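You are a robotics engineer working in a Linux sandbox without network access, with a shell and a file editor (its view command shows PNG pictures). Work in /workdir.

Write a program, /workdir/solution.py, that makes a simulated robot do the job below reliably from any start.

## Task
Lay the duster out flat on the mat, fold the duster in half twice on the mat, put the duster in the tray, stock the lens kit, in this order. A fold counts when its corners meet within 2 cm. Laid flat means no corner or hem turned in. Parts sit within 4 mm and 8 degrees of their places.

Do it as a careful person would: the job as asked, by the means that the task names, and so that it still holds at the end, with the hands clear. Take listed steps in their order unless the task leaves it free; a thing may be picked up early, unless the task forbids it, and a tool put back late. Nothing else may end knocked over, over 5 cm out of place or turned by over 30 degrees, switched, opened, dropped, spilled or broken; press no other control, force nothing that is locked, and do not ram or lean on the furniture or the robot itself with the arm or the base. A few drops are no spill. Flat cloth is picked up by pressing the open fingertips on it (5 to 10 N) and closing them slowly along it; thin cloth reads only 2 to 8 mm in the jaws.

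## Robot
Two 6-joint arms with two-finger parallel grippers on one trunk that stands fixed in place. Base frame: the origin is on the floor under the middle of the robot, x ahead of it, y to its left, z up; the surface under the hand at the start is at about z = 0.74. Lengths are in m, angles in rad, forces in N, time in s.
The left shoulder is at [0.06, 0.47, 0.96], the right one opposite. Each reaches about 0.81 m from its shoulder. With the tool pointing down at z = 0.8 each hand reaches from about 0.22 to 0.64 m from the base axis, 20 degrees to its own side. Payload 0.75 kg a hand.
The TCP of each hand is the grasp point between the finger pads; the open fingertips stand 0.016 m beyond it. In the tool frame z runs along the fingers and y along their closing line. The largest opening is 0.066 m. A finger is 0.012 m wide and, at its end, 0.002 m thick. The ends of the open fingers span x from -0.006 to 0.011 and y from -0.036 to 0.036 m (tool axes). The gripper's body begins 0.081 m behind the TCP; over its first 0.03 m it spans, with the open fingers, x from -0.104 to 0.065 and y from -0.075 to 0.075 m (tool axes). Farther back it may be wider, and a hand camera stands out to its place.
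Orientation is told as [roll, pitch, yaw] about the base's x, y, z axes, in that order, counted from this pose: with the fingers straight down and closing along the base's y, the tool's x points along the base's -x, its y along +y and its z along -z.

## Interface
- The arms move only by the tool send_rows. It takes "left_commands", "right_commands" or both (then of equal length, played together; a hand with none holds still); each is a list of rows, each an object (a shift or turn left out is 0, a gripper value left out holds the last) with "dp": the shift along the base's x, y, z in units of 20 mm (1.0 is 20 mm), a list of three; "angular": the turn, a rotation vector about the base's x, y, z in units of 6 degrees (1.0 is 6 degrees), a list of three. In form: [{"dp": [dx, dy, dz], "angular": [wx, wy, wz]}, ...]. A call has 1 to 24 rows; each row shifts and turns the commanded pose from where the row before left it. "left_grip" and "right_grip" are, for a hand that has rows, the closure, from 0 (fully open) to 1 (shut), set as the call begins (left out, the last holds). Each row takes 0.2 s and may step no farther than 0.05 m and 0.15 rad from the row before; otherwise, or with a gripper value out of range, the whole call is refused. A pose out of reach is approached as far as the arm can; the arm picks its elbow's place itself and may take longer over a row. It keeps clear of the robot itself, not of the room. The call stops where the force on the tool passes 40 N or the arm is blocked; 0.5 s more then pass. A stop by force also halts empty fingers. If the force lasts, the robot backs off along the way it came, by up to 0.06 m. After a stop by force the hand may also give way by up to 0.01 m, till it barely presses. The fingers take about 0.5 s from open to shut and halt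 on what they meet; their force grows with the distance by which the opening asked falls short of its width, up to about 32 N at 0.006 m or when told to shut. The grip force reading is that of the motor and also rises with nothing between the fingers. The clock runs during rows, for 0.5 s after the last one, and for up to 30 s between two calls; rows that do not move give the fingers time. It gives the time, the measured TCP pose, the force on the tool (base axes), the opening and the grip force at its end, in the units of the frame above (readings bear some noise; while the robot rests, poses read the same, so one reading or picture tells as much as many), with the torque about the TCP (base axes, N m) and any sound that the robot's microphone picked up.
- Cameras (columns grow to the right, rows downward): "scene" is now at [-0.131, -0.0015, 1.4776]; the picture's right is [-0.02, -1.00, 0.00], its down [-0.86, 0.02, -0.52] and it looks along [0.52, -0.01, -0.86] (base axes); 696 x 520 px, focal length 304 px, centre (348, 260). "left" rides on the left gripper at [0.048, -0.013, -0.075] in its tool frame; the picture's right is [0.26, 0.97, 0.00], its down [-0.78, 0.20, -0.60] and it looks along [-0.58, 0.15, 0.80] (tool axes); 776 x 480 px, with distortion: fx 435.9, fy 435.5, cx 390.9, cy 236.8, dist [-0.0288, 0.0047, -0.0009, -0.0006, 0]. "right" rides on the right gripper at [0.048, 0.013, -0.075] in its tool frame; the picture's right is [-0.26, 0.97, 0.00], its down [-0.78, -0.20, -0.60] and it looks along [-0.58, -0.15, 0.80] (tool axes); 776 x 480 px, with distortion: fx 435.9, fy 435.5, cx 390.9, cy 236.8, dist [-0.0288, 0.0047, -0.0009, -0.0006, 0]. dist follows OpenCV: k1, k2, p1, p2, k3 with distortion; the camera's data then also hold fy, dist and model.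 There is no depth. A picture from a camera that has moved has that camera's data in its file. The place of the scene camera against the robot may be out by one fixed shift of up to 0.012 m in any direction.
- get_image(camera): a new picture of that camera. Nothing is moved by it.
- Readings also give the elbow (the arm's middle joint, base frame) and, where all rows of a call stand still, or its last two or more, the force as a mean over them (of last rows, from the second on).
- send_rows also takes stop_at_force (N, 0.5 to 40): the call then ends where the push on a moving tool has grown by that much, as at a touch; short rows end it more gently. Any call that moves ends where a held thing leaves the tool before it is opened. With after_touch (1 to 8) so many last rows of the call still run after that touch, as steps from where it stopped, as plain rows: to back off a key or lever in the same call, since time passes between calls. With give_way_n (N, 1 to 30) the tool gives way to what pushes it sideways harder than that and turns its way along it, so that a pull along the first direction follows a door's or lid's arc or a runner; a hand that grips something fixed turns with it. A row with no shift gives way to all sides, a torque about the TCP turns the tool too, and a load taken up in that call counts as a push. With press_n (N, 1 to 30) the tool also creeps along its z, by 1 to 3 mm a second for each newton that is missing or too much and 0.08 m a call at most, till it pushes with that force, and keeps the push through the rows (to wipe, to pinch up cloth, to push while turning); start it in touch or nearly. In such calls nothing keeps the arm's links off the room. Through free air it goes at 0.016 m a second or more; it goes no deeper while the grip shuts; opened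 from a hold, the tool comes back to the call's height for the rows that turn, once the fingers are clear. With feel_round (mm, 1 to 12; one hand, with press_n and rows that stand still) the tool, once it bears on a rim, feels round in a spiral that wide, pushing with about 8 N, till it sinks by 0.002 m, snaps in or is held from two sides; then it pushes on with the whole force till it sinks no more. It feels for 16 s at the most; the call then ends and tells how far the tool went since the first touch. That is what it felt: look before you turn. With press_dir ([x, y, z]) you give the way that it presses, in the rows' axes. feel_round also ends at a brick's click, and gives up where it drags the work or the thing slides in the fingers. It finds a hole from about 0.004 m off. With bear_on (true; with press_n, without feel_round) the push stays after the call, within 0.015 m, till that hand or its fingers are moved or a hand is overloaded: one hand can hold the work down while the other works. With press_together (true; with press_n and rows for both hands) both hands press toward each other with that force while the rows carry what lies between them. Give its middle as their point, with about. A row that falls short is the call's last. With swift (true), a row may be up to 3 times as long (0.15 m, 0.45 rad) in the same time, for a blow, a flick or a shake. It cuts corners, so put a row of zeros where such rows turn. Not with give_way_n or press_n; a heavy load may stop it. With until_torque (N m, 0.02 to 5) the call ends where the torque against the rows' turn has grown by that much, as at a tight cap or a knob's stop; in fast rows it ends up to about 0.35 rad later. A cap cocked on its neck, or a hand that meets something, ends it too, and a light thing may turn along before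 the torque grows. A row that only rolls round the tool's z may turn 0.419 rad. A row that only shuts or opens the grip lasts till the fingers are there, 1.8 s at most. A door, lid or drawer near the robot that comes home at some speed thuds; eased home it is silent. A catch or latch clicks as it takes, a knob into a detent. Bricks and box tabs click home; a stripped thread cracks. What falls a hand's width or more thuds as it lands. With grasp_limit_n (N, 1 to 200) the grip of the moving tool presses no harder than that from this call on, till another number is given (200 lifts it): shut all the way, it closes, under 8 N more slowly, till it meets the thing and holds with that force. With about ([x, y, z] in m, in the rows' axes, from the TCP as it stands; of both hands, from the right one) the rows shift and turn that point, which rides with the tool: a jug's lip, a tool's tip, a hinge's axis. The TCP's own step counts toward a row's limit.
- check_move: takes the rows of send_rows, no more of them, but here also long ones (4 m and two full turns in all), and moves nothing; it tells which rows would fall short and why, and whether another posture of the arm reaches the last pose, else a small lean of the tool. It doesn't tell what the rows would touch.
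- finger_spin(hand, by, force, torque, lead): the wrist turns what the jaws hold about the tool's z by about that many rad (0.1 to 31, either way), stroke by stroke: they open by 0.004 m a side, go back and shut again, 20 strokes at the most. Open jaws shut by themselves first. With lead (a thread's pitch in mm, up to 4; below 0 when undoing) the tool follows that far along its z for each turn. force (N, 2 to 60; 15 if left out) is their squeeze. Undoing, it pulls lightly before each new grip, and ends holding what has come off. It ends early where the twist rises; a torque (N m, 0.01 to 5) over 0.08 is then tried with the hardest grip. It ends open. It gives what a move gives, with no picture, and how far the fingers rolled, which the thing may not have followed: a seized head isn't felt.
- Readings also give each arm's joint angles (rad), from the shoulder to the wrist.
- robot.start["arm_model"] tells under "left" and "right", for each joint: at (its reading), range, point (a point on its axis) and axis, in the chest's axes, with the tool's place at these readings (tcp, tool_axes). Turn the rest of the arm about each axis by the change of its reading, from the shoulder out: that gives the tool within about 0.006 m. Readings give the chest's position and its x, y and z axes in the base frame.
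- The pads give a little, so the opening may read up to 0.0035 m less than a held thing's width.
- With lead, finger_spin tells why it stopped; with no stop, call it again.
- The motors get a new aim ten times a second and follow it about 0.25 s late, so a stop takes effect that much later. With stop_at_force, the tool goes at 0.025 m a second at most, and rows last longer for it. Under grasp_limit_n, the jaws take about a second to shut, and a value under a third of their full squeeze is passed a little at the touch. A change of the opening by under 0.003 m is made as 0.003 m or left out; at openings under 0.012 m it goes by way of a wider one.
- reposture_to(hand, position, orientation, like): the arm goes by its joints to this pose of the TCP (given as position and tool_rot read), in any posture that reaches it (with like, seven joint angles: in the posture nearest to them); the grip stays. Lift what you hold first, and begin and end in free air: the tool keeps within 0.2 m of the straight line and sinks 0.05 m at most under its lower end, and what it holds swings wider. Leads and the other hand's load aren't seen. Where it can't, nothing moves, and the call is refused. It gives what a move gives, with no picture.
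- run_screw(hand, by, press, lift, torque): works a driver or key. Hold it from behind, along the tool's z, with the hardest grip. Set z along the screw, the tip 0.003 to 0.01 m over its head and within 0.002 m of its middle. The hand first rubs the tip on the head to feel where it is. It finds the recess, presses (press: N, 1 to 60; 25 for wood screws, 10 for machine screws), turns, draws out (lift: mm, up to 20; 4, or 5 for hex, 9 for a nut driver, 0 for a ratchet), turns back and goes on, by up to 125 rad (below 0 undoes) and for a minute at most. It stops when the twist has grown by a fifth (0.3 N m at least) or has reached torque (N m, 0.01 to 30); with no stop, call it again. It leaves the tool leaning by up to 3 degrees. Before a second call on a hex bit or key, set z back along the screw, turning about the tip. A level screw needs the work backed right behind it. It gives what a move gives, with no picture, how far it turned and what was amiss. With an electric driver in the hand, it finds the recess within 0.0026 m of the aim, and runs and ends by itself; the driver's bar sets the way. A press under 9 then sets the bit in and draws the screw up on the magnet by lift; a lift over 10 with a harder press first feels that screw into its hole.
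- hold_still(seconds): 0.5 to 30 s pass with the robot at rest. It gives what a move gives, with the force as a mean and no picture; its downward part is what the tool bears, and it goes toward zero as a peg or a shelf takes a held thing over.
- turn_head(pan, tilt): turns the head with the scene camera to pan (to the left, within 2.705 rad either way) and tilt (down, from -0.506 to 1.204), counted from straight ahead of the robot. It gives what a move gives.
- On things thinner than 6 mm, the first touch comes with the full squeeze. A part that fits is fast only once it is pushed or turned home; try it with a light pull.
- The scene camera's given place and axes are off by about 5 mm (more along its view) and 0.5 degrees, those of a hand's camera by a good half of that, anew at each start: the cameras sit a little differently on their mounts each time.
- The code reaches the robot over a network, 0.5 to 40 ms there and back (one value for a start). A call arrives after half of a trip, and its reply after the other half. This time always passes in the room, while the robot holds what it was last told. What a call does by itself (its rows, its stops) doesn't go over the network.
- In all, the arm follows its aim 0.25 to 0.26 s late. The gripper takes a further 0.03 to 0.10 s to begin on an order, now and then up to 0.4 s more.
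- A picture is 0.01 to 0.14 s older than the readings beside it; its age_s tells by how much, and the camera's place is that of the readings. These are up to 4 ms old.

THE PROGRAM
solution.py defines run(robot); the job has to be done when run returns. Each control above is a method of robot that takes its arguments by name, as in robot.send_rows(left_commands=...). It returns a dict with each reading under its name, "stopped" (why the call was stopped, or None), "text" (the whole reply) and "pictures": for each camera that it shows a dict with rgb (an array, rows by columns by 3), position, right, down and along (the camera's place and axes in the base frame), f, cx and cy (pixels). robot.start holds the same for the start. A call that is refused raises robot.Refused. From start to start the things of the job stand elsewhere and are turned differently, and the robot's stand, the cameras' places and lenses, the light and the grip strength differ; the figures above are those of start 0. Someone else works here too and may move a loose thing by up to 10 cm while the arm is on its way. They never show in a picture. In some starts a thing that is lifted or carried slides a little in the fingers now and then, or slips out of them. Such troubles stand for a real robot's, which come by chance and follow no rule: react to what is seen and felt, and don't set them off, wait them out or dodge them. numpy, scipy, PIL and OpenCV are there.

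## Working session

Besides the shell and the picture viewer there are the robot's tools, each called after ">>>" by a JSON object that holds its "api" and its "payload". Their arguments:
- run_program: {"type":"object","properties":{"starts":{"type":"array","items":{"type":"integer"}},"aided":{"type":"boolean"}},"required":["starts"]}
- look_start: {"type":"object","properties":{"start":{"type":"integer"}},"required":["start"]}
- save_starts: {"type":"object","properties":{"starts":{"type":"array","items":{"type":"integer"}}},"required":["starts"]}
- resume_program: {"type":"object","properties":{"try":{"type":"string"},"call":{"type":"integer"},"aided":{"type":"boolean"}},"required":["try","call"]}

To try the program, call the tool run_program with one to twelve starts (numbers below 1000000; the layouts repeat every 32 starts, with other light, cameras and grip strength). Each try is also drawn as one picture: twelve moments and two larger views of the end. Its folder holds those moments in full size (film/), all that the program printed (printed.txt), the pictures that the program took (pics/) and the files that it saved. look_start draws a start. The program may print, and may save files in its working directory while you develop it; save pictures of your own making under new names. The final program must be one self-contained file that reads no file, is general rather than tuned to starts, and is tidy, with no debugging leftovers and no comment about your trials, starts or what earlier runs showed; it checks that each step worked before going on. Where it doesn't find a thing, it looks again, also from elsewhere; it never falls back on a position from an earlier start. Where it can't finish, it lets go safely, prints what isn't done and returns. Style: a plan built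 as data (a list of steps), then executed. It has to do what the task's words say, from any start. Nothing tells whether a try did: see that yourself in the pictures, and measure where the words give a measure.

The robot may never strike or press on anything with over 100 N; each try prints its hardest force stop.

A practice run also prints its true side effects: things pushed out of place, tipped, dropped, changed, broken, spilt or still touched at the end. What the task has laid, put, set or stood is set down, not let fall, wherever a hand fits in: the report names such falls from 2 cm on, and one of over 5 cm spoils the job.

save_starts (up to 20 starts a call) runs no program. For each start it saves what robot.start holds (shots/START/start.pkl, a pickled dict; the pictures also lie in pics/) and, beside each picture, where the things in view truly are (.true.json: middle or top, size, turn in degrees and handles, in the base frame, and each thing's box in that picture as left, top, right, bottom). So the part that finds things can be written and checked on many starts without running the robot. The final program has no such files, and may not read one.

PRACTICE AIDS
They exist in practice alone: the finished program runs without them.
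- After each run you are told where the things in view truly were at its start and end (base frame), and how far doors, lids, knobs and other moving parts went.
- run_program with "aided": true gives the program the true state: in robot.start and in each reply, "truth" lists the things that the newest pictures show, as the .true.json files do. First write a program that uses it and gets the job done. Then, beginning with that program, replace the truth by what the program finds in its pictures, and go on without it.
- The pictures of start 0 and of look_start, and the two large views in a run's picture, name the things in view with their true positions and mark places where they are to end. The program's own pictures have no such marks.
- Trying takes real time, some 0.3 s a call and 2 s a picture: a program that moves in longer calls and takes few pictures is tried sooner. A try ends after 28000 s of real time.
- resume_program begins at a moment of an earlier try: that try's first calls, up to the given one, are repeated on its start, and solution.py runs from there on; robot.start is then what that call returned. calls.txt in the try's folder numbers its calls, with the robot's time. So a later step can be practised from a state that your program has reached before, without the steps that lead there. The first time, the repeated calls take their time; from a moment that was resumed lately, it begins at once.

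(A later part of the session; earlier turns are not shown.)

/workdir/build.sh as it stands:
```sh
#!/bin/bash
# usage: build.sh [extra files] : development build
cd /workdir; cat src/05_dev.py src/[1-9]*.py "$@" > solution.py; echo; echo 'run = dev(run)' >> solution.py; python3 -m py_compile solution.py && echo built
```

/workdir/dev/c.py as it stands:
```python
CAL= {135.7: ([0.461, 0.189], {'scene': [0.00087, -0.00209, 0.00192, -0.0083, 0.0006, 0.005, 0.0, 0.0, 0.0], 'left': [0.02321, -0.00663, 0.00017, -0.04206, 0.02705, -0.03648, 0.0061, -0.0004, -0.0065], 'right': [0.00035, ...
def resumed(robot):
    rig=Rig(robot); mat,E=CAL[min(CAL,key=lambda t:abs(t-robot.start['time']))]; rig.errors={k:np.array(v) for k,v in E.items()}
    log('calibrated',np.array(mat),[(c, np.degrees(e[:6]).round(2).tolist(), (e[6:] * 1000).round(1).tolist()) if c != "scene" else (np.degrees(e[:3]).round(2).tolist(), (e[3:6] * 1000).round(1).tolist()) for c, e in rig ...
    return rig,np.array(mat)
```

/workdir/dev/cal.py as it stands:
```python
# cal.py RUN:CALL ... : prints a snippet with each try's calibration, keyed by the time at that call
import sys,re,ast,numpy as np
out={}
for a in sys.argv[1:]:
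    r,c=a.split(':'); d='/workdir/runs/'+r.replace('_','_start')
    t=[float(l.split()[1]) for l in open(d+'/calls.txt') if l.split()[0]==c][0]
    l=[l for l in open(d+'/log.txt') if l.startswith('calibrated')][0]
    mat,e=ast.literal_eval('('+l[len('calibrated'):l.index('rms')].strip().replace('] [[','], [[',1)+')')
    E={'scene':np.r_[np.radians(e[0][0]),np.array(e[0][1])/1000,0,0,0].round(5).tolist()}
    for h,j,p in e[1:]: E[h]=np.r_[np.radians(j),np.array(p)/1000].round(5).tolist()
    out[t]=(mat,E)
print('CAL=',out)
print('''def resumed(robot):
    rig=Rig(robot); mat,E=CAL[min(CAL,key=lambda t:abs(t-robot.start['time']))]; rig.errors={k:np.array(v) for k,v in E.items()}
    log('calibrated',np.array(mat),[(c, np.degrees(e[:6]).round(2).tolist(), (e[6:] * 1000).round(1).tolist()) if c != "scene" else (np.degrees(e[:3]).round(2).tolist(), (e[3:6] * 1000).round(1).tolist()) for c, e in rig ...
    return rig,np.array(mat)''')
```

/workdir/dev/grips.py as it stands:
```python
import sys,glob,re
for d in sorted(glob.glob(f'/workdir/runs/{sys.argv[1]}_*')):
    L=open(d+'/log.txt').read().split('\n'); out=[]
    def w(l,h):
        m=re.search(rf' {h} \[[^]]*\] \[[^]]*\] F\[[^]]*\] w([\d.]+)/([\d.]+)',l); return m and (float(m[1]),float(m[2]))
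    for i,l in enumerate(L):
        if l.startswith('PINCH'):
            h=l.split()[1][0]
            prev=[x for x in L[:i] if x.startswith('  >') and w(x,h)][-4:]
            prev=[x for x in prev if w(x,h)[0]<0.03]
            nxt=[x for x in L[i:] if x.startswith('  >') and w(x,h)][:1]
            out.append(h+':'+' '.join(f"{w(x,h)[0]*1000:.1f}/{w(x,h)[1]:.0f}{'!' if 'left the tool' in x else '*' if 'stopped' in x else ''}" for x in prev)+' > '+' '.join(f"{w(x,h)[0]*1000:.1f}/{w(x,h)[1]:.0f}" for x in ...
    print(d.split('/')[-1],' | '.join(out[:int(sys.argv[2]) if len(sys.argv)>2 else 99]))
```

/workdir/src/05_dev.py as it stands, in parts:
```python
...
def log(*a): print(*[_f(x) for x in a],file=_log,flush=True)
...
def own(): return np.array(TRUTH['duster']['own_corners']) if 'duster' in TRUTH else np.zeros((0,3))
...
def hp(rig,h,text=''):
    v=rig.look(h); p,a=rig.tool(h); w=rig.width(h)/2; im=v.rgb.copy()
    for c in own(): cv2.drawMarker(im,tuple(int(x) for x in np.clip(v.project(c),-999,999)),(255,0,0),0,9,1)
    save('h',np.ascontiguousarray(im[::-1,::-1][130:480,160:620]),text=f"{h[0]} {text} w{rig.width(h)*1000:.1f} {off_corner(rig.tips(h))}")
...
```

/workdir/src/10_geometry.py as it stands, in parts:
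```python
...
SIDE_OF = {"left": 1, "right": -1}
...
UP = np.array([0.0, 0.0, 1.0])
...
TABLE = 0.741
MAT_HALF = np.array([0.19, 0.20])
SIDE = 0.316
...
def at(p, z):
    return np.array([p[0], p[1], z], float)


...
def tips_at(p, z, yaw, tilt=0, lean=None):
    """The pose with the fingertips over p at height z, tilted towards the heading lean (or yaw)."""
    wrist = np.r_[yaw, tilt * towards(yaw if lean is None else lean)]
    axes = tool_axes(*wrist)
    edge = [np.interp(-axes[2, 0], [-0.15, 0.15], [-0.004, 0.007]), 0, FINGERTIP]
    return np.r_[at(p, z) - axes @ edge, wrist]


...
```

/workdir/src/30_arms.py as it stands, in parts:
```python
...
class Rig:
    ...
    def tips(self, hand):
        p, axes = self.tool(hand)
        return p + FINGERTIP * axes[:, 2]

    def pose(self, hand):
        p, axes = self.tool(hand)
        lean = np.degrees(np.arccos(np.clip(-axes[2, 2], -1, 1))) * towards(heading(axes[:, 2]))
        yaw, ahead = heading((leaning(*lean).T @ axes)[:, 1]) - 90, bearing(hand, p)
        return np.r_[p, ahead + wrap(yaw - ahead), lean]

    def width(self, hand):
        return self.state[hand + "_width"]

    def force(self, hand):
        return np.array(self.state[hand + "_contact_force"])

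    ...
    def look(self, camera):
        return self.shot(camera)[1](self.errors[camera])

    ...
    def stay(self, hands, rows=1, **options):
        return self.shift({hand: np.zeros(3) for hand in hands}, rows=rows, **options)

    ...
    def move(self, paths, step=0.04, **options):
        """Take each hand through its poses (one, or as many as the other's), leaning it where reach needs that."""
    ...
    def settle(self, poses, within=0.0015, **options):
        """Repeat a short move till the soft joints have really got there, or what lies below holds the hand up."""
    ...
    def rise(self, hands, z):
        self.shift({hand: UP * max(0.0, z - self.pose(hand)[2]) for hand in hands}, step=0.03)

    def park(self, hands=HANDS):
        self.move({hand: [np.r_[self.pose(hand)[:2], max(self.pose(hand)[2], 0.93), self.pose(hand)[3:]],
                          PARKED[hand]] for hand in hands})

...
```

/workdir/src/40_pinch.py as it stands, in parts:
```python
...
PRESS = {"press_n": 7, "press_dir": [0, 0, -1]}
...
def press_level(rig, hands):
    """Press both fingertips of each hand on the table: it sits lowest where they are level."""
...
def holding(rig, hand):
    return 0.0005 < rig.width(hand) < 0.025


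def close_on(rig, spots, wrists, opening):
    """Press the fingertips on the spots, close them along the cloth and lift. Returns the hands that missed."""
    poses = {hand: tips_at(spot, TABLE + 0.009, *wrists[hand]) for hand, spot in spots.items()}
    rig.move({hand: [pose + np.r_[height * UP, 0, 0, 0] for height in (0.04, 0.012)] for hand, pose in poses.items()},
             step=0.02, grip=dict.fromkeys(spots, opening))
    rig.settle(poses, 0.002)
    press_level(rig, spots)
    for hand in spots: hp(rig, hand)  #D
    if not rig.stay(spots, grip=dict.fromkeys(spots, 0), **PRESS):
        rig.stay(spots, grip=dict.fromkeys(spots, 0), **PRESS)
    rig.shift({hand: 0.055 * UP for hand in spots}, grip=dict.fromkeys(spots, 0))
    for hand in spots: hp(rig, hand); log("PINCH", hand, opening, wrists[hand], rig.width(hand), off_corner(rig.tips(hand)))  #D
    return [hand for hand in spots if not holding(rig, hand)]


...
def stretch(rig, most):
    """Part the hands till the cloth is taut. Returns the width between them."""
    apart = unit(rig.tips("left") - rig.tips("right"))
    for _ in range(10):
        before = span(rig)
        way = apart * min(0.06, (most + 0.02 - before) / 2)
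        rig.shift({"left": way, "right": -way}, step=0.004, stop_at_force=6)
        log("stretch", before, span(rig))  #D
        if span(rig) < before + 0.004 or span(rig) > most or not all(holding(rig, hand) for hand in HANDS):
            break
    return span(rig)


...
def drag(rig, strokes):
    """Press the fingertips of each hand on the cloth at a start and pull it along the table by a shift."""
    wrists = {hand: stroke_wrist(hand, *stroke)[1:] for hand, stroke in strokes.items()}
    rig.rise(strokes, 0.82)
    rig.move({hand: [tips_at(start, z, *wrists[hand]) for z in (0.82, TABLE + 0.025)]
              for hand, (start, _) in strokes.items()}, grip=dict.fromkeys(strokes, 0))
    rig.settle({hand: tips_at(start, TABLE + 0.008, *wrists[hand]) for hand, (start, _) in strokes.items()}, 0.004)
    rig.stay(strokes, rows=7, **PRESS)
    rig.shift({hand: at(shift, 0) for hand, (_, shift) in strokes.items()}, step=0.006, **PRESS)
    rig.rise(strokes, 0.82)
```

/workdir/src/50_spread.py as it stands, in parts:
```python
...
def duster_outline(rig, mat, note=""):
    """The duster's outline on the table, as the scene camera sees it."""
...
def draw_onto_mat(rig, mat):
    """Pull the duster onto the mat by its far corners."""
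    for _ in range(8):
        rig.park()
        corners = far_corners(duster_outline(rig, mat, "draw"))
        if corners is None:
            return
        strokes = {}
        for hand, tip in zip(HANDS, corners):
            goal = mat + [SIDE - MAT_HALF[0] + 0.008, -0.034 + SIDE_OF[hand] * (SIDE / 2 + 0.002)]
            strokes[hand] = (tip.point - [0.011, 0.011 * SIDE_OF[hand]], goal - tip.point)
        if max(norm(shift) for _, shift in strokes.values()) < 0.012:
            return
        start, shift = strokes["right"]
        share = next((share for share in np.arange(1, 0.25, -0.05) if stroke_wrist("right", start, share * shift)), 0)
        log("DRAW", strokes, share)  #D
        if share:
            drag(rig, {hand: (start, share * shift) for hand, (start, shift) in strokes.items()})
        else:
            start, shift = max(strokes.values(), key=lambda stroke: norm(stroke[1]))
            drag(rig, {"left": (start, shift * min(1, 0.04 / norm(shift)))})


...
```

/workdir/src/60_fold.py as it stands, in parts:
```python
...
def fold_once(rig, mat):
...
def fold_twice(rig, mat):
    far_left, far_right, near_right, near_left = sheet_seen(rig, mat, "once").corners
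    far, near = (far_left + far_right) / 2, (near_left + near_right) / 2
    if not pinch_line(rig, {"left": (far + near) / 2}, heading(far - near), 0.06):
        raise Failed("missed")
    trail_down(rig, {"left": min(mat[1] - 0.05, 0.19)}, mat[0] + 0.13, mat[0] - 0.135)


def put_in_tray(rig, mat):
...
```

>>> {"api": "resume_program", "payload": {"try": "022_start1", "call": 95, "aided": true}}

```text
start 1: the program ran to its end; ended at 386 s after 157 calls; force stops 0; side effects: none; picture: runs/023_start1/film.png
truly, at the start (base frame, m): duster middle [0.448, 0.166, 0.763], its own corners [[0.369, 0.222, 0.741], [0.459, 0.182, 0.742], [0.532, 0.06, 0.741], [0.54, 0.192, 0.742]], 20% lying open; mat top [0.463, 0.189, 0.741], turned -90.0 degrees; tray top [0.403, -0.136, 0.744], turned -90.0 degrees; lens spray bottle middle [0.439, -0.324, 0.788], turned 95.0 degrees; lens brush middle [0.584, -0.278, 0.79], turned -62.0 degrees; air blower middle [0.647, -0.208, 0.79], turned 89.0 degrees; swab tube middle [0.651, -0.292, 0.78], turned 47.0 degrees; tray middle [0.435, -0.136, 0.752], turned -90.0 degrees
truly, at the end (base frame, m): duster middle [0.435, 0.186, 0.745], its own corners [[0.612, 0.088, 0.741], [0.303, 0.025, 0.741], [0.272, 0.291, 0.741], [0.565, 0.309, 0.741]], 76% lying open; mat top [0.463, 0.189, 0.741], turned -90.0 degrees; tray top [0.403, -0.136, 0.744], turned -90.0 degrees; lens spray bottle middle [0.439, -0.324, 0.788], turned 95.0 degrees; lens brush middle [0.584, -0.278, 0.79], turned -62.0 degrees; air blower middle [0.647, -0.208, 0.79], turned 89.0 degrees; swab tube middle [0.651, -0.292, 0.78], turned 47.0 degrees; thumb nut middle [0.348, 0.534, 0.747], turned -90.0 degrees; thumb nut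 middle [0.423, 0.534, 0.747], turned -90.0 degrees; thumb nut middle [0.383, 0.599, 0.747], turned -90.0 degrees; screw terminal middle [0.323, 0.684, 0.756], turned -90.0 degrees; screw terminal middle [0.323, 0.716, 0.756], turned -90.0 degrees; tray middle [0.435, -0.136, 0.752], turned -90.0 degrees; supply module middle [0.473, 0.644, 0.761], turned -95.0 degrees; clamp bar middle [0.538, 0.539, 0.744], turned 0.0 degrees
```

```bash
cd /workdir && grep -E "GRIP|SHEET|DRAW|Error|TOP" runs/023_start1/log.txt | cut -c1-260; python3 dev/m.py 023 6 320 v
```

```text
TOP draw A=0.0747 [[[0.449, -0.007, 0.741], [0.222, -0.002, 0.646], [0.231, 0.309, 0.646], [0.457, 0.303, 0.741]], 0.72, 0.75]
DRAW {'left': [[0.439, 0.293], [0.145, 0.011]], 'right': [[0.431, 0.005], [0.153, 0.001]]} 0.9
TOP draw A=0.0963 [[[0.564, 0.018, 0.744], [0.247, 0.016, 0.741], [0.265, 0.332, 0.741], [0.581, 0.298, 0.742]], 0.94, 0.757]
DRAW {'left': [[0.564, 0.287], [0.02, 0.017]], 'right': [[0.551, 0.032], [0.033, -0.026]]} 0
TOP draw A=0.0955 [[[0.589, -0.011, 0.742], [0.276, -0.001, 0.742], [0.278, 0.306, 0.741], [0.581, 0.297, 0.741]], 0.95, 0.757]
DRAW {'left': [[0.565, 0.283], [0.019, 0.021]], 'right': [[0.574, -0.005], [0.01, 0.011]]} 0.5
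TOP draw A=0.0958 [[[0.591, -0.011, 0.743], [0.276, -0.001, 0.742], [0.278, 0.306, 0.741], [0.584, 0.296, 0.741]], 0.95, 0.757]
DRAW {'left': [[0.568, 0.283], [0.016, 0.021]], 'right': [[0.576, -0.002], [0.008, 0.008]]} 0.4
TOP draw A=0.0963 [[[0.593, -0.01, 0.741], [0.276, -0.001, 0.742], [0.278, 0.306, 0.741], [0.589, 0.294, 0.742]], 0.96, 0.756]
DRAW {'left': [[0.572, 0.282], [0.012, 0.022]], 'right': [[0.576, -0.001], [0.008, 0.007]]} 0.35
TOP draw A=0.0962 [[[0.593, -0.01, 0.741], [0.277, -0.002, 0.742], [0.278, 0.306, 0.741], [0.59, 0.293, 0.741]], 0.95, 0.756]
DRAW {'left': [[0.572, 0.28], [0.012, 0.024]], 'right': [[0.576, -0.0], [0.008, 0.006]]} 0.3
TOP draw A=0.0962 [[[0.594, -0.009, 0.741], [0.277, -0.002, 0.741], [0.278, 0.306, 0.741], [0.59, 0.293, 0.741]], 0.95, 0.756]
DRAW {'left': [[0.572, 0.28], [0.012, 0.024]], 'right': [[0.577, 0.0], [0.007, 0.006]]} 0
TOP draw A=0.0978 [[[0.594, -0.009, 0.741], [0.277, -0.002, 0.741], [0.279, 0.306, 0.741], [0.593, 0.298, 0.742]], 0.97, 0.753]
DRAW {'left': [[0.576, 0.286], [0.008, 0.018]], 'right': [[0.578, 0.001], [0.006, 0.005]]} 0
TOP drawn A=0.0985 [[[0.594, -0.009, 0.741], [0.277, -0.002, 0.741], [0.279, 0.306, 0.741], [0.596, 0.299, 0.742]], 0.98, 0.751]
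SHEET drawn [[0.586, 0.302], [0.588, -0.012], [0.271, -0.003], [0.273, 0.31]] [0.314, 0.317, 0.313, 0.313] [0.001, 0.001, 0.004, 0.006] 0.0079 [[3, 11], [0, 7], [1, 6], [2, 7]]
GRIP E1 0.0115 0.0 [-0.4, 0.6, 4.0] 0.7437 261.6 None
GRIP E2 0.0028 5.6 [-0.7, 0.6, 7.5] 0.7437 267.2 None
GRIP lift 0.0015 33.5 [-0.5, -0.9, -1.4] 0.7627 268.6 None
GRIP rest 0.0015 33.4 [-0.6, -0.4, -1.5] 0.7631 269.9 None
GRIP down 0.0015 33.1 [-3.1, 3.4, 14.9] 0.7434 272.3 None
GRIP open 0.0515 0.1 [0.3, 4.1, 9.7] 0.744 273.4 None
TOP unE A=0.0865 [[[0.58, -0.003, 0.743], [0.281, 0.019, 0.741], [0.271, 0.287, 0.741], [0.581, 0.304, 0.741]], 0.87, 0.761]
SHEET unE [[0.578, 0.308], [0.578, -0.001], [0.282, 0.021], [0.271, 0.29]] [0.309, 0.297, 0.269, 0.307] [0.007, 0.003, 0.003, 0.001] 0.0161 [[3, 5], [0, 3], [1, 2], [2, 3]]
GRIP D 0.0019 6.3 [-0.8, 1.3, 7.8] 0.7437 294.9 None
GRIP lift 0.0019 5.5 [0.8, -0.7, -2.6] 0.7598 295.8 None
GRIP rest 0.0019 6.1 [0.5, -1.4, -2.0] 0.7605 297.1 None
GRIP down 0.0019 5.5 [-2.5, 2.5, 15.1] 0.7436 299.5 None
GRIP open 0.0518 0.1 [-1.9, -2.6, 6.9] 0.7441 300.6 None
GRIP A1 0.0022 7.0 [-1.1, -0.1, 8.3] 0.7437 314.2 None
GRIP A2 0.0022 7.5 [-1.0, 0.4, 9.2] 0.7437 315.4 None
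GRIP lift 0.0022 7.4 [1.4, -1.9, -1.5] 0.7585 316.3 None
GRIP rest 0.0022 6.4 [1.1, -1.7, -1.9] 0.7587 317.6 None
GRIP down 0.0022 6.9 [-1.8, 2.5, 13.5] 0.7435 320.0 None
GRIP open 0.0512 0.0 [0.0, 3.6, 10.7] 0.744 321.1 None
GRIP E1 0.0118 0.1 [0.7, 0.4, 6.1] 0.7441 331.3 None
GRIP E2 0.0028 4.4 [1.5, -0.7, 6.4] 0.7441 336.8 None
GRIP lift 0.0022 32.8 [2.5, -1.2, -2.5] 0.7596 338.2 None
GRIP rest 0.0022 33.2 [1.6, -1.1, -1.4] 0.7598 339.5 None
GRIP down 0.0019 32.8 [-3.2, 2.9, 13.8] 0.744 341.9 None
GRIP open 0.0515 0.0 [-0.5, 5.6, 12.1] 0.7439 343.1 None
GRIP C 0.0077 22.6 [-0.2, -0.1, 9.6] 0.7442 353.2 None
GRIP lift 0.0015 33.0 [2.6, -1.9, -1.3] 0.7564 354.1 None
GRIP rest 0.0015 33.2 [2.3, -2.4, -2.5] 0.7569 355.4 None
GRIP down 0.0015 32.6 [-4.0, 1.8, 9.6] 0.7453 357.8 None
GRIP open 0.0515 0.0 [-3.5, 1.9, 7.9] 0.7442 358.9 None
GRIP E1 0.0115 0.1 [0.0, 1.2, 7.8] 0.7441 370.3 None
GRIP E2 0.0025 4.8 [-0.6, 0.2, 5.6] 0.7444 375.8 None
GRIP lift 0.0015 33.2 [4.3, -2.2, -1.4] 0.7569 377.2 None
GRIP rest 0.0015 33.0 [3.4, -1.8, -1.1] 0.757 378.5 None
GRIP down 0.0015 33.3 [-5.3, 3.2, 11.4] 0.7452 380.9 None
GRIP open 0.0512 0.0 [-3.2, -2.6, 7.8] 0.7446 382.1 None
TOP unE A=0.0764 [[[0.612, 0.088, 0.741], [0.303, 0.025, 0.741], [0.272, 0.291, 0.741], [0.565, 0.309, 0.741]], 0.76, 0.769]
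SHEET unE [[0.556, 0.317], [0.612, 0.09], [0.295, 0.021], [0.267, 0.294]] [0.234, 0.324, 0.275, 0.29] [0.007, 0.006, 0.008, 0.002] 0.0186 [[3, 12], [0, 2], [1, 9], [2, 6]]
(1920, 640)
```

View /workdir/pics/a.png

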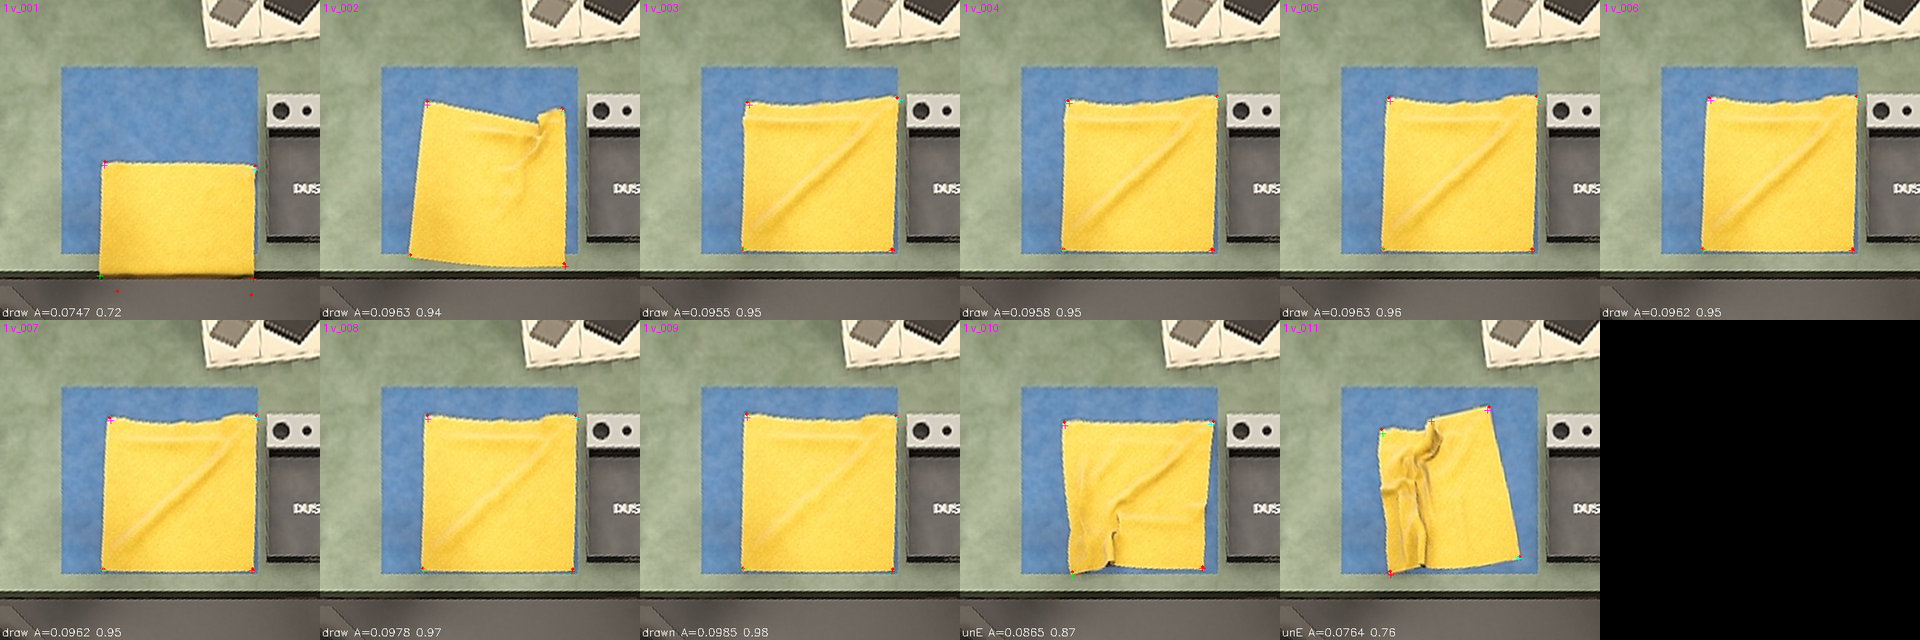

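```bash
cd /workdir && python3 - <<'E'
p='src/40_pinch.py'; s=open(p).read()
s=s.replace("""    return 0.0005 < rig.width(hand) < 0.025
""","""    return 0.0005 < rig.width(hand) < 0.025 and rig.state[hand + "_grip_force"] > 1.5
""")
s=s.replace("""    if not rig.stay(spots, grip=dict.fromkeys(spots, 0), **PRESS):
        rig.stay(spots, grip=dict.fromkeys(spots, 0), **PRESS)
    rig.shift({hand: 0.055 * UP for hand in spots}, grip=dict.fromkeys(spots, 0))
""","""    if not rig.stay(spots, grip=dict.fromkeys(spots, 0.012), **PRESS):
        rig.stay(spots, grip=dict.fromkeys(spots, 0.012), **PRESS)
    rig.stay(spots, grip=dict.fromkeys(spots, 0))
    rig.shift({hand: 0.055 * UP for hand in spots})
""")
a=s.index("    rig.stay(strokes, rows=7, **PRESS)")
s=s[:a]+'''    rig.stay(strokes, rows=7, **PRESS)
    begun = {hand: rig.tips(hand)[:2] for hand in strokes}
    pieces = 1 + int(max(norm(shift) for _, shift in strokes.values()) / 0.025)
    for piece in range(1, pieces + 3):
        ways = {hand: begun[hand] + shift * min(1, piece / pieces) - rig.tips(hand)[:2]
                for hand, (_, shift) in strokes.items()}
        if piece > pieces and max(map(norm, ways.values())) < 0.004:
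            break
        rig.shift({hand: at(way, 0) for hand, way in ways.items()}, step=0.008, **PRESS)
    rig.stay(strokes, rows=1)
    rig.move({hand: rig.pose(hand) + np.r_[0.06 * UP, 0, 0, 0] for hand in strokes}, step=0.02)
'''
s=s.replace("    rig.stay(strokes, rows=1)\n","")
open(p,'w').write(s)
p='src/50_spread.py'; s=open(p).read()
s=s.replace("""            goal = mat + [SIDE - MAT_HALF[0] + 0.008, -0.034 + SIDE_OF[hand] * (SIDE / 2 + 0.002)]
            strokes[hand] = (tip.point - [0.011, 0.011 * SIDE_OF[hand]], goal - tip.point)
""","""            goal = mat + [SIDE - MAT_HALF[0] + 0.004, -0.034 + SIDE_OF[hand] * (SIDE / 2 - 0.003)]
            strokes[hand] = (tip.point - [0.009, 0.009 * SIDE_OF[hand]], goal - tip.point)
""").replace("strokes.values()) < 0.012:","strokes.values()) < 0.01:")
s=s.replace("""        if share:
""","""        if share * norm(shift) > 0.02:
""").replace("""            start, shift = max(strokes.values(), key=lambda stroke: norm(stroke[1]))
            drag(rig, {"left": (start, shift * min(1, 0.04 / norm(shift)))})
""","""            (_, ahead), (start, shift) = sorted(strokes.values(), key=lambda stroke: norm(stroke[1]))
            drag(rig, {"left": (start, shift * min(1, 1 - (norm(ahead) - 0.02) / norm(shift)))})
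""").replace("    for _ in range(8):\n        rig.park()\n        corners","    for _ in range(10):\n        rig.park()\n        corners")
open(p,'w').write(s)
E
cat > dev/x7.py <<'E'
def run(robot):
    rig,mat=resumed(robot); draw_onto_mat(rig,mat); fold_once(rig,mat); fold_twice(rig,mat); put_in_tray(rig,mat)
E
./build.sh dev/c.py dev/x7.py
```

```text
built
```

>>> {"api": "resume_program", "payload": {"try": "022_start1", "call": 95, "aided": true}}

```text
start 1: the program ran to its end; ended at 312 s after 119 calls; force stops 0; side effects: none; picture: runs/024_start1/film.png
truly, at the start (base frame, m): duster middle [0.448, 0.166, 0.763], its own corners [[0.369, 0.222, 0.741], [0.459, 0.182, 0.742], [0.532, 0.06, 0.741], [0.54, 0.192, 0.742]], 20% lying open; mat top [0.463, 0.189, 0.741], turned -90.0 degrees; tray top [0.403, -0.136, 0.744], turned -90.0 degrees; lens spray bottle middle [0.439, -0.324, 0.788], turned 95.0 degrees; lens brush middle [0.584, -0.278, 0.79], turned -62.0 degrees; air blower middle [0.647, -0.208, 0.79], turned 89.0 degrees; swab tube middle [0.651, -0.292, 0.78], turned 47.0 degrees; tray middle [0.435, -0.136, 0.752], turned -90.0 degrees
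truly, at the end (base frame, m): duster middle [0.426, -0.073, 0.759], its own corners [[0.424, -0.208, 0.748], [0.437, 0.033, 0.741], [0.525, 0.037, 0.741], [0.41, -0.215, 0.749]], 33% lying open; mat top [0.463, 0.189, 0.741], turned -90.0 degrees; tray top [0.399, -0.138, 0.744], turned -91.0 degrees; lens spray bottle middle [0.439, -0.324, 0.788], turned 95.0 degrees; lens brush middle [0.584, -0.278, 0.79], turned -62.0 degrees; air blower middle [0.647, -0.208, 0.79], turned 89.0 degrees; swab tube middle [0.651, -0.292, 0.78], turned 47.0 degrees; thumb nut middle [0.348, 0.534, 0.747], turned -90.0 degrees; thumb nut middle [0.423, 0.534, 0.747], turned -90.0 degrees; thumb nut middle [0.383, 0.599, 0.747], turned -90.0 degrees; screw terminal middle [0.323, 0.684, 0.756], turned -90.0 degrees; screw terminal middle [0.323, 0.716, 0.756], turned -90.0 degrees; supply module middle [0.473, 0.644, 0.761], turned -95.0 degrees; tray middle [0.431, -0.138, 0.752], turned -91.0 degrees; clamp bar middle [0.538, 0.539, 0.744], turned 0.0 degrees
```

```bash
cd /workdir && grep -E "SHEET|DRAW|Error|TOP|HUNG|DOWN|END|Failed" runs/024_start1/log.txt | cut -c1-220; python3 dev/grips.py 024; python3 dev/m.py 024 6 320 v,s,h
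```

```text
TOP draw A=0.0747 [[[0.449, -0.007, 0.741], [0.222, -0.002, 0.646], [0.231, 0.309, 0.646], [0.457, 0.303, 0.741]], 0.72, 0.75]
DRAW {'left': [[0.441, 0.295], [0.141, 0.006]], 'right': [[0.434, 0.004], [0.148, 0.005]]} 0.9
TOP draw A=0.1005 [[[0.584, 0.0, 0.741], [0.268, -0.007, 0.741], [0.262, 0.308, 0.741], [0.58, 0.308, 0.742]], 0.98, 0.753]
DRAW {'left': [[0.565, 0.298], [0.017, 0.003]], 'right': [[0.569, 0.01], [0.013, -0.001]]} 0
TOP draw A=0.1007 [[[0.585, -0.002, 0.741], [0.269, -0.001, 0.741], [0.277, 0.315, 0.741], [0.594, 0.306, 0.741]], 1.0, 0.752]
DRAW {'left': [[0.579, 0.296], [0.003, 0.005]], 'right': [[0.571, 0.009], [0.011, 0.0]]} 0
TOP draw A=0.1005 [[[0.591, -0.004, 0.744], [0.274, -0.003, 0.741], [0.278, 0.313, 0.741], [0.594, 0.304, 0.742]], 0.99, 0.75]
TOP before A=0.1005 [[[0.591, -0.004, 0.744], [0.274, -0.003, 0.741], [0.278, 0.313, 0.741], [0.594, 0.304, 0.742]], 0.99, 0.75]
SHEET before [[0.588, 0.307], [0.58, -0.006], [0.264, -0.004], [0.271, 0.316]] [0.313, 0.316, 0.32, 0.316] [0.002, 0.001, 0.006, 0.006] 0.0105 [[3, 7], [0, 12], [1, 10], [2, 8]]
HUNG [[0.642, 0.003, 0.776], [0.591, 0.017, 0.802], [0.61, 0.298, 0.769], [0.611, 0.312, 0.773]]
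DOWN [[0.478, 0.003, 0.741], [0.444, -0.011, 0.741], [0.466, 0.301, 0.741], [0.467, 0.317, 0.741]]
TOP once A=0.0510 [[[0.478, 0.003, 0.741], [0.444, -0.011, 0.741], [0.466, 0.301, 0.741], [0.468, 0.317, 0.741]], 0.53, 0.755]
SHEET once [[0.466, 0.32], [0.476, -0.016], [0.308, -0.003], [0.321, 0.317]] [0.336, 0.169, 0.32, 0.144] [0.005, 0.021, 0.003, 0.001] 0.0162 [[3, 4], [0, 20], [1, 136], [2, 146]]
HUNG [[0.607, 0.074, 0.801], [0.458, 0.161, 0.741], [0.477, 0.264, 0.741], [0.634, 0.061, 0.782]]
DOWN [[0.43, 0.072, 0.754], [0.459, 0.178, 0.741], [0.478, 0.264, 0.741], [0.472, 0.103, 0.755]]
TOP twice A=0.0252 [[[0.431, 0.07, 0.752], [0.459, 0.178, 0.741], [0.478, 0.264, 0.741], [0.47, 0.097, 0.75]], 0.25, 0.795]
SHEET twice [[0.516, 0.278], [0.586, 0.174], [0.358, 0.033], [0.303, 0.161]] [0.126, 0.268, 0.139, 0.243] [0.014, 0.069, 0.045, 0.015] 0.0484 [[2, 40], [1, 128], [0, 82], [1, 157]]
HUNG [[0.532, -0.158, 0.817], [0.438, 0.036, 0.741], [0.518, 0.057, 0.741], [0.547, -0.177, 0.823]]
DOWN [[0.433, -0.204, 0.747], [0.437, 0.033, 0.741], [0.527, 0.042, 0.741], [0.427, -0.214, 0.749]]
END [[0.424, -0.208, 0.748], [0.437, 0.033, 0.741], [0.525, 0.037, 0.741], [0.41, -0.215, 0.749]]
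024_start1 l:12.1/0! 12.1/0 1.9/34 1.9/33 > 1.9/34 | r:10.9/1! 10.5/0 2.2/4 2.2/3 > 1.5/33 | l:11.5/2 2.2/4 2.2/4 > 2.2/4 | r:13.0/4 7.7/13 1.9/33 > 1.9/32
(1920, 1280)
```

View /workdir/pics/a.png

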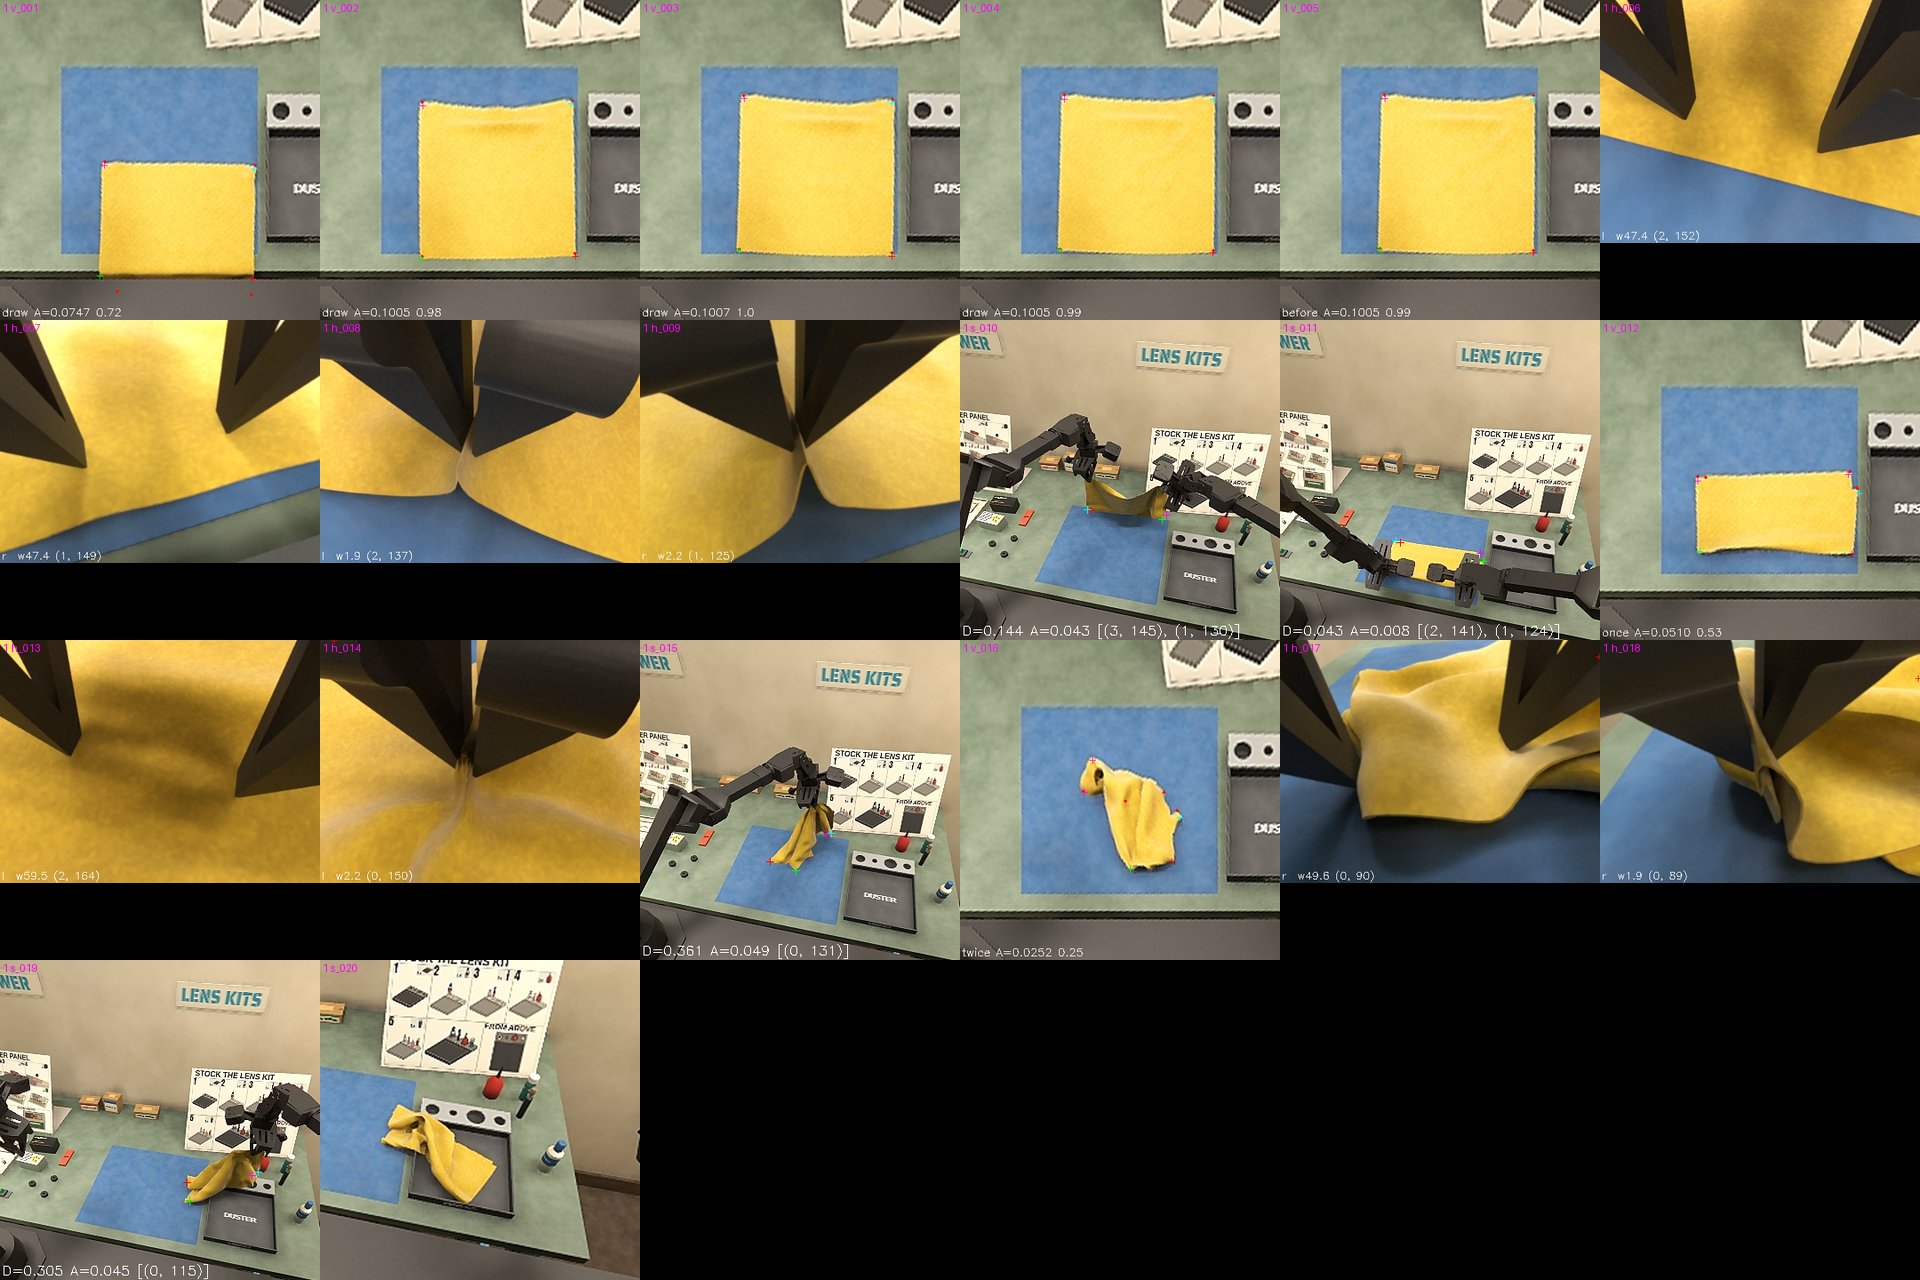

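```bash
cd /workdir && grep -B3 "pic v_012" runs/024_start1/log.txt | cut -c1-60; grep -B3 "pic v_005" runs/024_start1/log.txt | cut -c1-60; head -3 runs/024_start1/calls.txt; grep -A22 "pic v_005" runs/024_start1/log.txt | sed -E 's/stopped in row.*tool;.*/LEFT/' | cut -c1-190 | grep -v pic
```

```text
  > 69 231.5 l [0.287, 0.29, 0.853] [-90, 23, 1] F[-0.9, 0.8
  > 70 235.3 l [0.251, 0.444, 1.049] [-11, 10, 1] F[-0.4, 0.
TOP once A=0.0510 [[[0.478, 0.003, 0.741], [0.444, -0.011, 0
  pic v_012 once A=0.0510 0.53 rt 156
  pic v_004 draw A=0.1005 0.99 rt 66
  > 39 191.8 l [0.248, 0.45, 1.052] [-10, 10, 0] F[1.0, -2.5
TOP before A=0.1005 [[[0.591, -0.004, 0.744], [0.274, -0.003
  pic v_005 before A=0.1005 0.99 rt 67
1 2.7 s send_rows
2 3.8 s turn_head
3 3.8 s get_image
SHEET before [[0.588, 0.307], [0.58, -0.006], [0.264, -0.004], [0.271, 0.316]] [0.313, 0.316, 0.32, 0.316] [0.002, 0.001, 0.006, 0.006] 0.0105 [[3, 7], [0, 12], [1, 10], [2, 8]]
  > 41 195.4 l [0.425, 0.298, 0.891] [-90, -1, 0] F[-3.0, 2.1, -0.6] w0.0/23.8 r [0.423, 0.013, 0.891] [88, 2, 15] F[-2.9, -4.9, -0.1] w0.0/25.4  
  > 42 197.3 l [0.433, 0.291, 0.783] [-92, 1, 0] F[0.6, -0.7, 1.1] w0.048/0.0 r [0.424, 0.018, 0.785] [88, 1, 13] F[0.4, -0.5, 1.1] w0.048/0.1  
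  > 43 198.0 l [0.428, 0.293, 0.765] [-92, 0, 0] F[-0.2, 0.5, 0.7] w0.048/0.0 r [0.421, 0.014, 0.764] [89, 0, 12] F[-1.2, -2.2, -0.2] w0.048/0.1  
  > 44 198.7 l [0.425, 0.295, 0.763] [-91, -1, 1] F[-1.5, 1.3, 0.5] w0.048/0.1 r [0.422, 0.016, 0.764] [89, 0, 12] F[-3.5, -4.1, 0.0] w0.048/0.0  
  > 45 199.4 l [0.428, 0.293, 0.764] [-91, 0, 0] F[-1.8, 1.1, 0.7] w0.048/0.0 r [0.423, 0.017, 0.763] [89, 0, 12] F[1.5, 1.2, 0.1] w0.048/0.0  
  > 46 200.2 l [0.429, 0.293, 0.764] [-91, 0, 0] F[-2.6, 1.3, 1.0] w0.048/0.0 r [0.422, 0.016, 0.762] [89, 0, 12] F[4.1, 4.6, -0.5] w0.048/0.1  
  > 47 202.5 l [0.429, 0.289, 0.761] [-92, -4, 0] F[-4.2, 1.7, 7.1] w0.0474/0.1 r [0.421, 0.017, 0.763] [89, 4, 12] F[-1.9, -3.0, 8.8] w0.0484/1.7  
  > 48 203.8 l [0.43, 0.289, 0.761] [-91, 4, 0] F[-4.2, -0.6, 11.7] w0.0487/2.6 r [0.421, 0.02, 0.763] [88, -3, 12] F[-4.2, -5.3, 7.0] w0.0477/0.2  
  > 49 204.9 l [0.429, 0.291, 0.76] [-91, 0, 0] F[-2.7, 0.5, 2.4] w0.048/0.0 r [0.421, 0.021, 0.762] [88, -1, 13] F[-1.5, -1.6, 10.7] w0.0474/0.0  
  > 50 206.0 l [0.429, 0.291, 0.76] [-91, 0, 0] F[-7.5, 2.9, 12.2] w0.0474/0.0 r [0.421, 0.02, 0.761] [89, 0, 12] F[-0.4, 0.3, 7.6] w0.0474/0.2  
level {'left': 0.0732, 'right': 0.1358} {'left': [0.1178, 0.7437], 'right': [0.1719, 0.7458]}
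  > 53 207.6 l [0.433, 0.29, 0.76] [-91, 1, 0] F[0.8, 0.0, 3.8] w0.0121/0.0 r [0.42, 0.022, 0.762] [89, 1, 13] F[-1.4, -2.1, 2.9] w0.0109/1.3 LEFT
  > 54 208.3 l [0.434, 0.29, 0.76] [-91, 1, 0] F[-0.7, 0.4, 3.6] w0.0121/0.1 r [0.42, 0.022, 0.762] [89, 1, 13] F[-1.9, -1.1, 2.5] w0.0105/0.5  
  > 55 213.8 l [0.434, 0.29, 0.76] [-92, 1, 0] F[-0.9, 0.1, 1.4] w0.0019/33.5 r [0.421, 0.023, 0.762] [89, 1, 13] F[-1.6, -1.8, 1.5] w0.0022/3.5  
  > 56 214.9 l [0.428, 0.292, 0.803] [-92, -1, 0] F[1.0, 0.1, -1.6] w0.0019/32.8 r [0.418, 0.02, 0.799] [89, 0, 12] F[0.4, 0.5, -1.4] w0.0022/3.3  
PINCH left 0.048 [-91.4286, 0] 0.0019 [2, 137]
PINCH right 0.048 [88.5714, 12] 0.0022 [1, 125]
```

```bash
cd /workdir && python3 dev/cal.py 024_1:165 024_1:134 > dev/c.py && cat > dev/t1.py <<'E'
def trial(rig,name,spot,yaw,tilt,opening,n,lift=0.03,h='left',lean=None):
    H=[h]; pose=tips_at(np.array(spot),TABLE+0.009,yaw,tilt,lean); P=dict(PRESS,press_n=n)
    rig.move({h:[pose+np.r_[z*UP,0,0,0] for z in (0.09,0.04,0.012)]},grip={h:opening}); rig.settle({h:pose},0.002); press_level(rig,H)
    if n!=7: rig.stay(H,rows=8,**P)
    hp(rig,h,name); log('TRIAL',name,'at',rig.tips(h),rig.force(h))
    rig.stay(H,grip={h:0.012},**P); rig.stay(H,grip={h:0},**P); w=rig.width(h)
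    rig.shift({h:lift*UP}); rig.stay(H); hp(rig,h,name); rig.look('scene'); log('TRIAL',name,w,rig.width(h),rig.state[h+'_grip_force'],own())
    rig.shift({h:(0.004-lift)*UP}); rig.stay(H,grip={h:0.04}); rig.rise(H,0.84)
E
cat > dev/x7.py <<'E'
def run(robot):
    rig,mat=resumed(robot)
    trial(rig,'in20',(0.39,0.23),0,0,0.04,20,0.015)
    trial(rig,'open7',(0.458,0.10),0,0,0.048,7,0.02)
    trial(rig,'fold7',(0.322,0.07),-20,0,0.048,7,0.02)
    rig.park(); duster_outline(rig,mat,'end')
E
./build.sh dev/c.py dev/t1.py dev/x7.py
```

```text
built
```

>>> {"api": "resume_program", "payload": {"try": "024_start1", "call": 165, "aided": true}}

```text
start 1: the program ran to its end; ended at 299 s after 54 calls; force stops 0; side effects: none; picture: runs/025_start1/film.png
truly, at the start (base frame, m): duster middle [0.448, 0.166, 0.763], its own corners [[0.369, 0.222, 0.741], [0.459, 0.182, 0.742], [0.532, 0.06, 0.741], [0.54, 0.192, 0.742]], 20% lying open; mat top [0.463, 0.189, 0.741], turned -90.0 degrees; tray top [0.403, -0.136, 0.744], turned -90.0 degrees; lens spray bottle middle [0.439, -0.324, 0.788], turned 95.0 degrees; lens brush middle [0.584, -0.278, 0.79], turned -62.0 degrees; air blower middle [0.647, -0.208, 0.79], turned 89.0 degrees; swab tube middle [0.651, -0.292, 0.78], turned 47.0 degrees; tray middle [0.435, -0.136, 0.752], turned -90.0 degrees
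truly, at the end (base frame, m): duster middle [0.392, 0.156, 0.744], its own corners [[0.483, 0.017, 0.743], [0.431, -0.01, 0.741], [0.466, 0.3, 0.741], [0.461, 0.316, 0.741]], 51% lying open; mat top [0.463, 0.189, 0.741], turned -90.0 degrees; tray top [0.403, -0.138, 0.744], turned -91.0 degrees; lens spray bottle middle [0.439, -0.324, 0.788], turned 95.0 degrees; lens brush middle [0.584, -0.278, 0.79], turned -62.0 degrees; air blower middle [0.647, -0.208, 0.79], turned 89.0 degrees; swab tube middle [0.651, -0.292, 0.78], turned 47.0 degrees; thumb nut middle [0.348, 0.534, 0.747], turned -90.0 degrees; thumb nut middle [0.423, 0.534, 0.747], turned -90.0 degrees; thumb nut middle [0.383, 0.599, 0.747], turned -90.0 degrees; screw terminal middle [0.323, 0.684, 0.756], turned -90.0 degrees; screw terminal middle [0.323, 0.716, 0.756], turned -90.0 degrees; tray middle [0.435, -0.138, 0.752], turned -91.0 degrees; supply module middle [0.473, 0.644, 0.761], turned -95.0 degrees; clamp bar middle [0.538, 0.539, 0.744], turned 0.0 degrees
```

```bash
cd /workdir && grep -E "TRIAL|Error|Failed" runs/025_start1/log.txt | cut -c1-220; python3 dev/m.py 025 4 440 v,s,h
```

```text
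TRIAL in20 at [0.391, 0.23, 0.744] [-5.0, 3.1, 20.4]
TRIAL in20 0.0022 0.0019 3.8 [[0.494, 0.031, 0.745], [0.443, -0.011, 0.741], [0.465, 0.301, 0.744], [0.451, 0.311, 0.742]]
TRIAL open7 at [0.458, 0.096, 0.745] [1.7, -1.2, 8.0]
TRIAL open7 0.0015 0.0015 32.6 [[0.493, 0.039, 0.75], [0.443, -0.011, 0.741], [0.466, 0.3, 0.741], [0.461, 0.316, 0.741]]
TRIAL fold7 at [0.321, 0.071, 0.744] [0.1, 0.8, 6.8]
TRIAL fold7 0.0015 0.0015 32.8 [[0.482, 0.017, 0.742], [0.431, -0.01, 0.741], [0.466, 0.3, 0.741], [0.461, 0.316, 0.741]]
(1760, 774)
```

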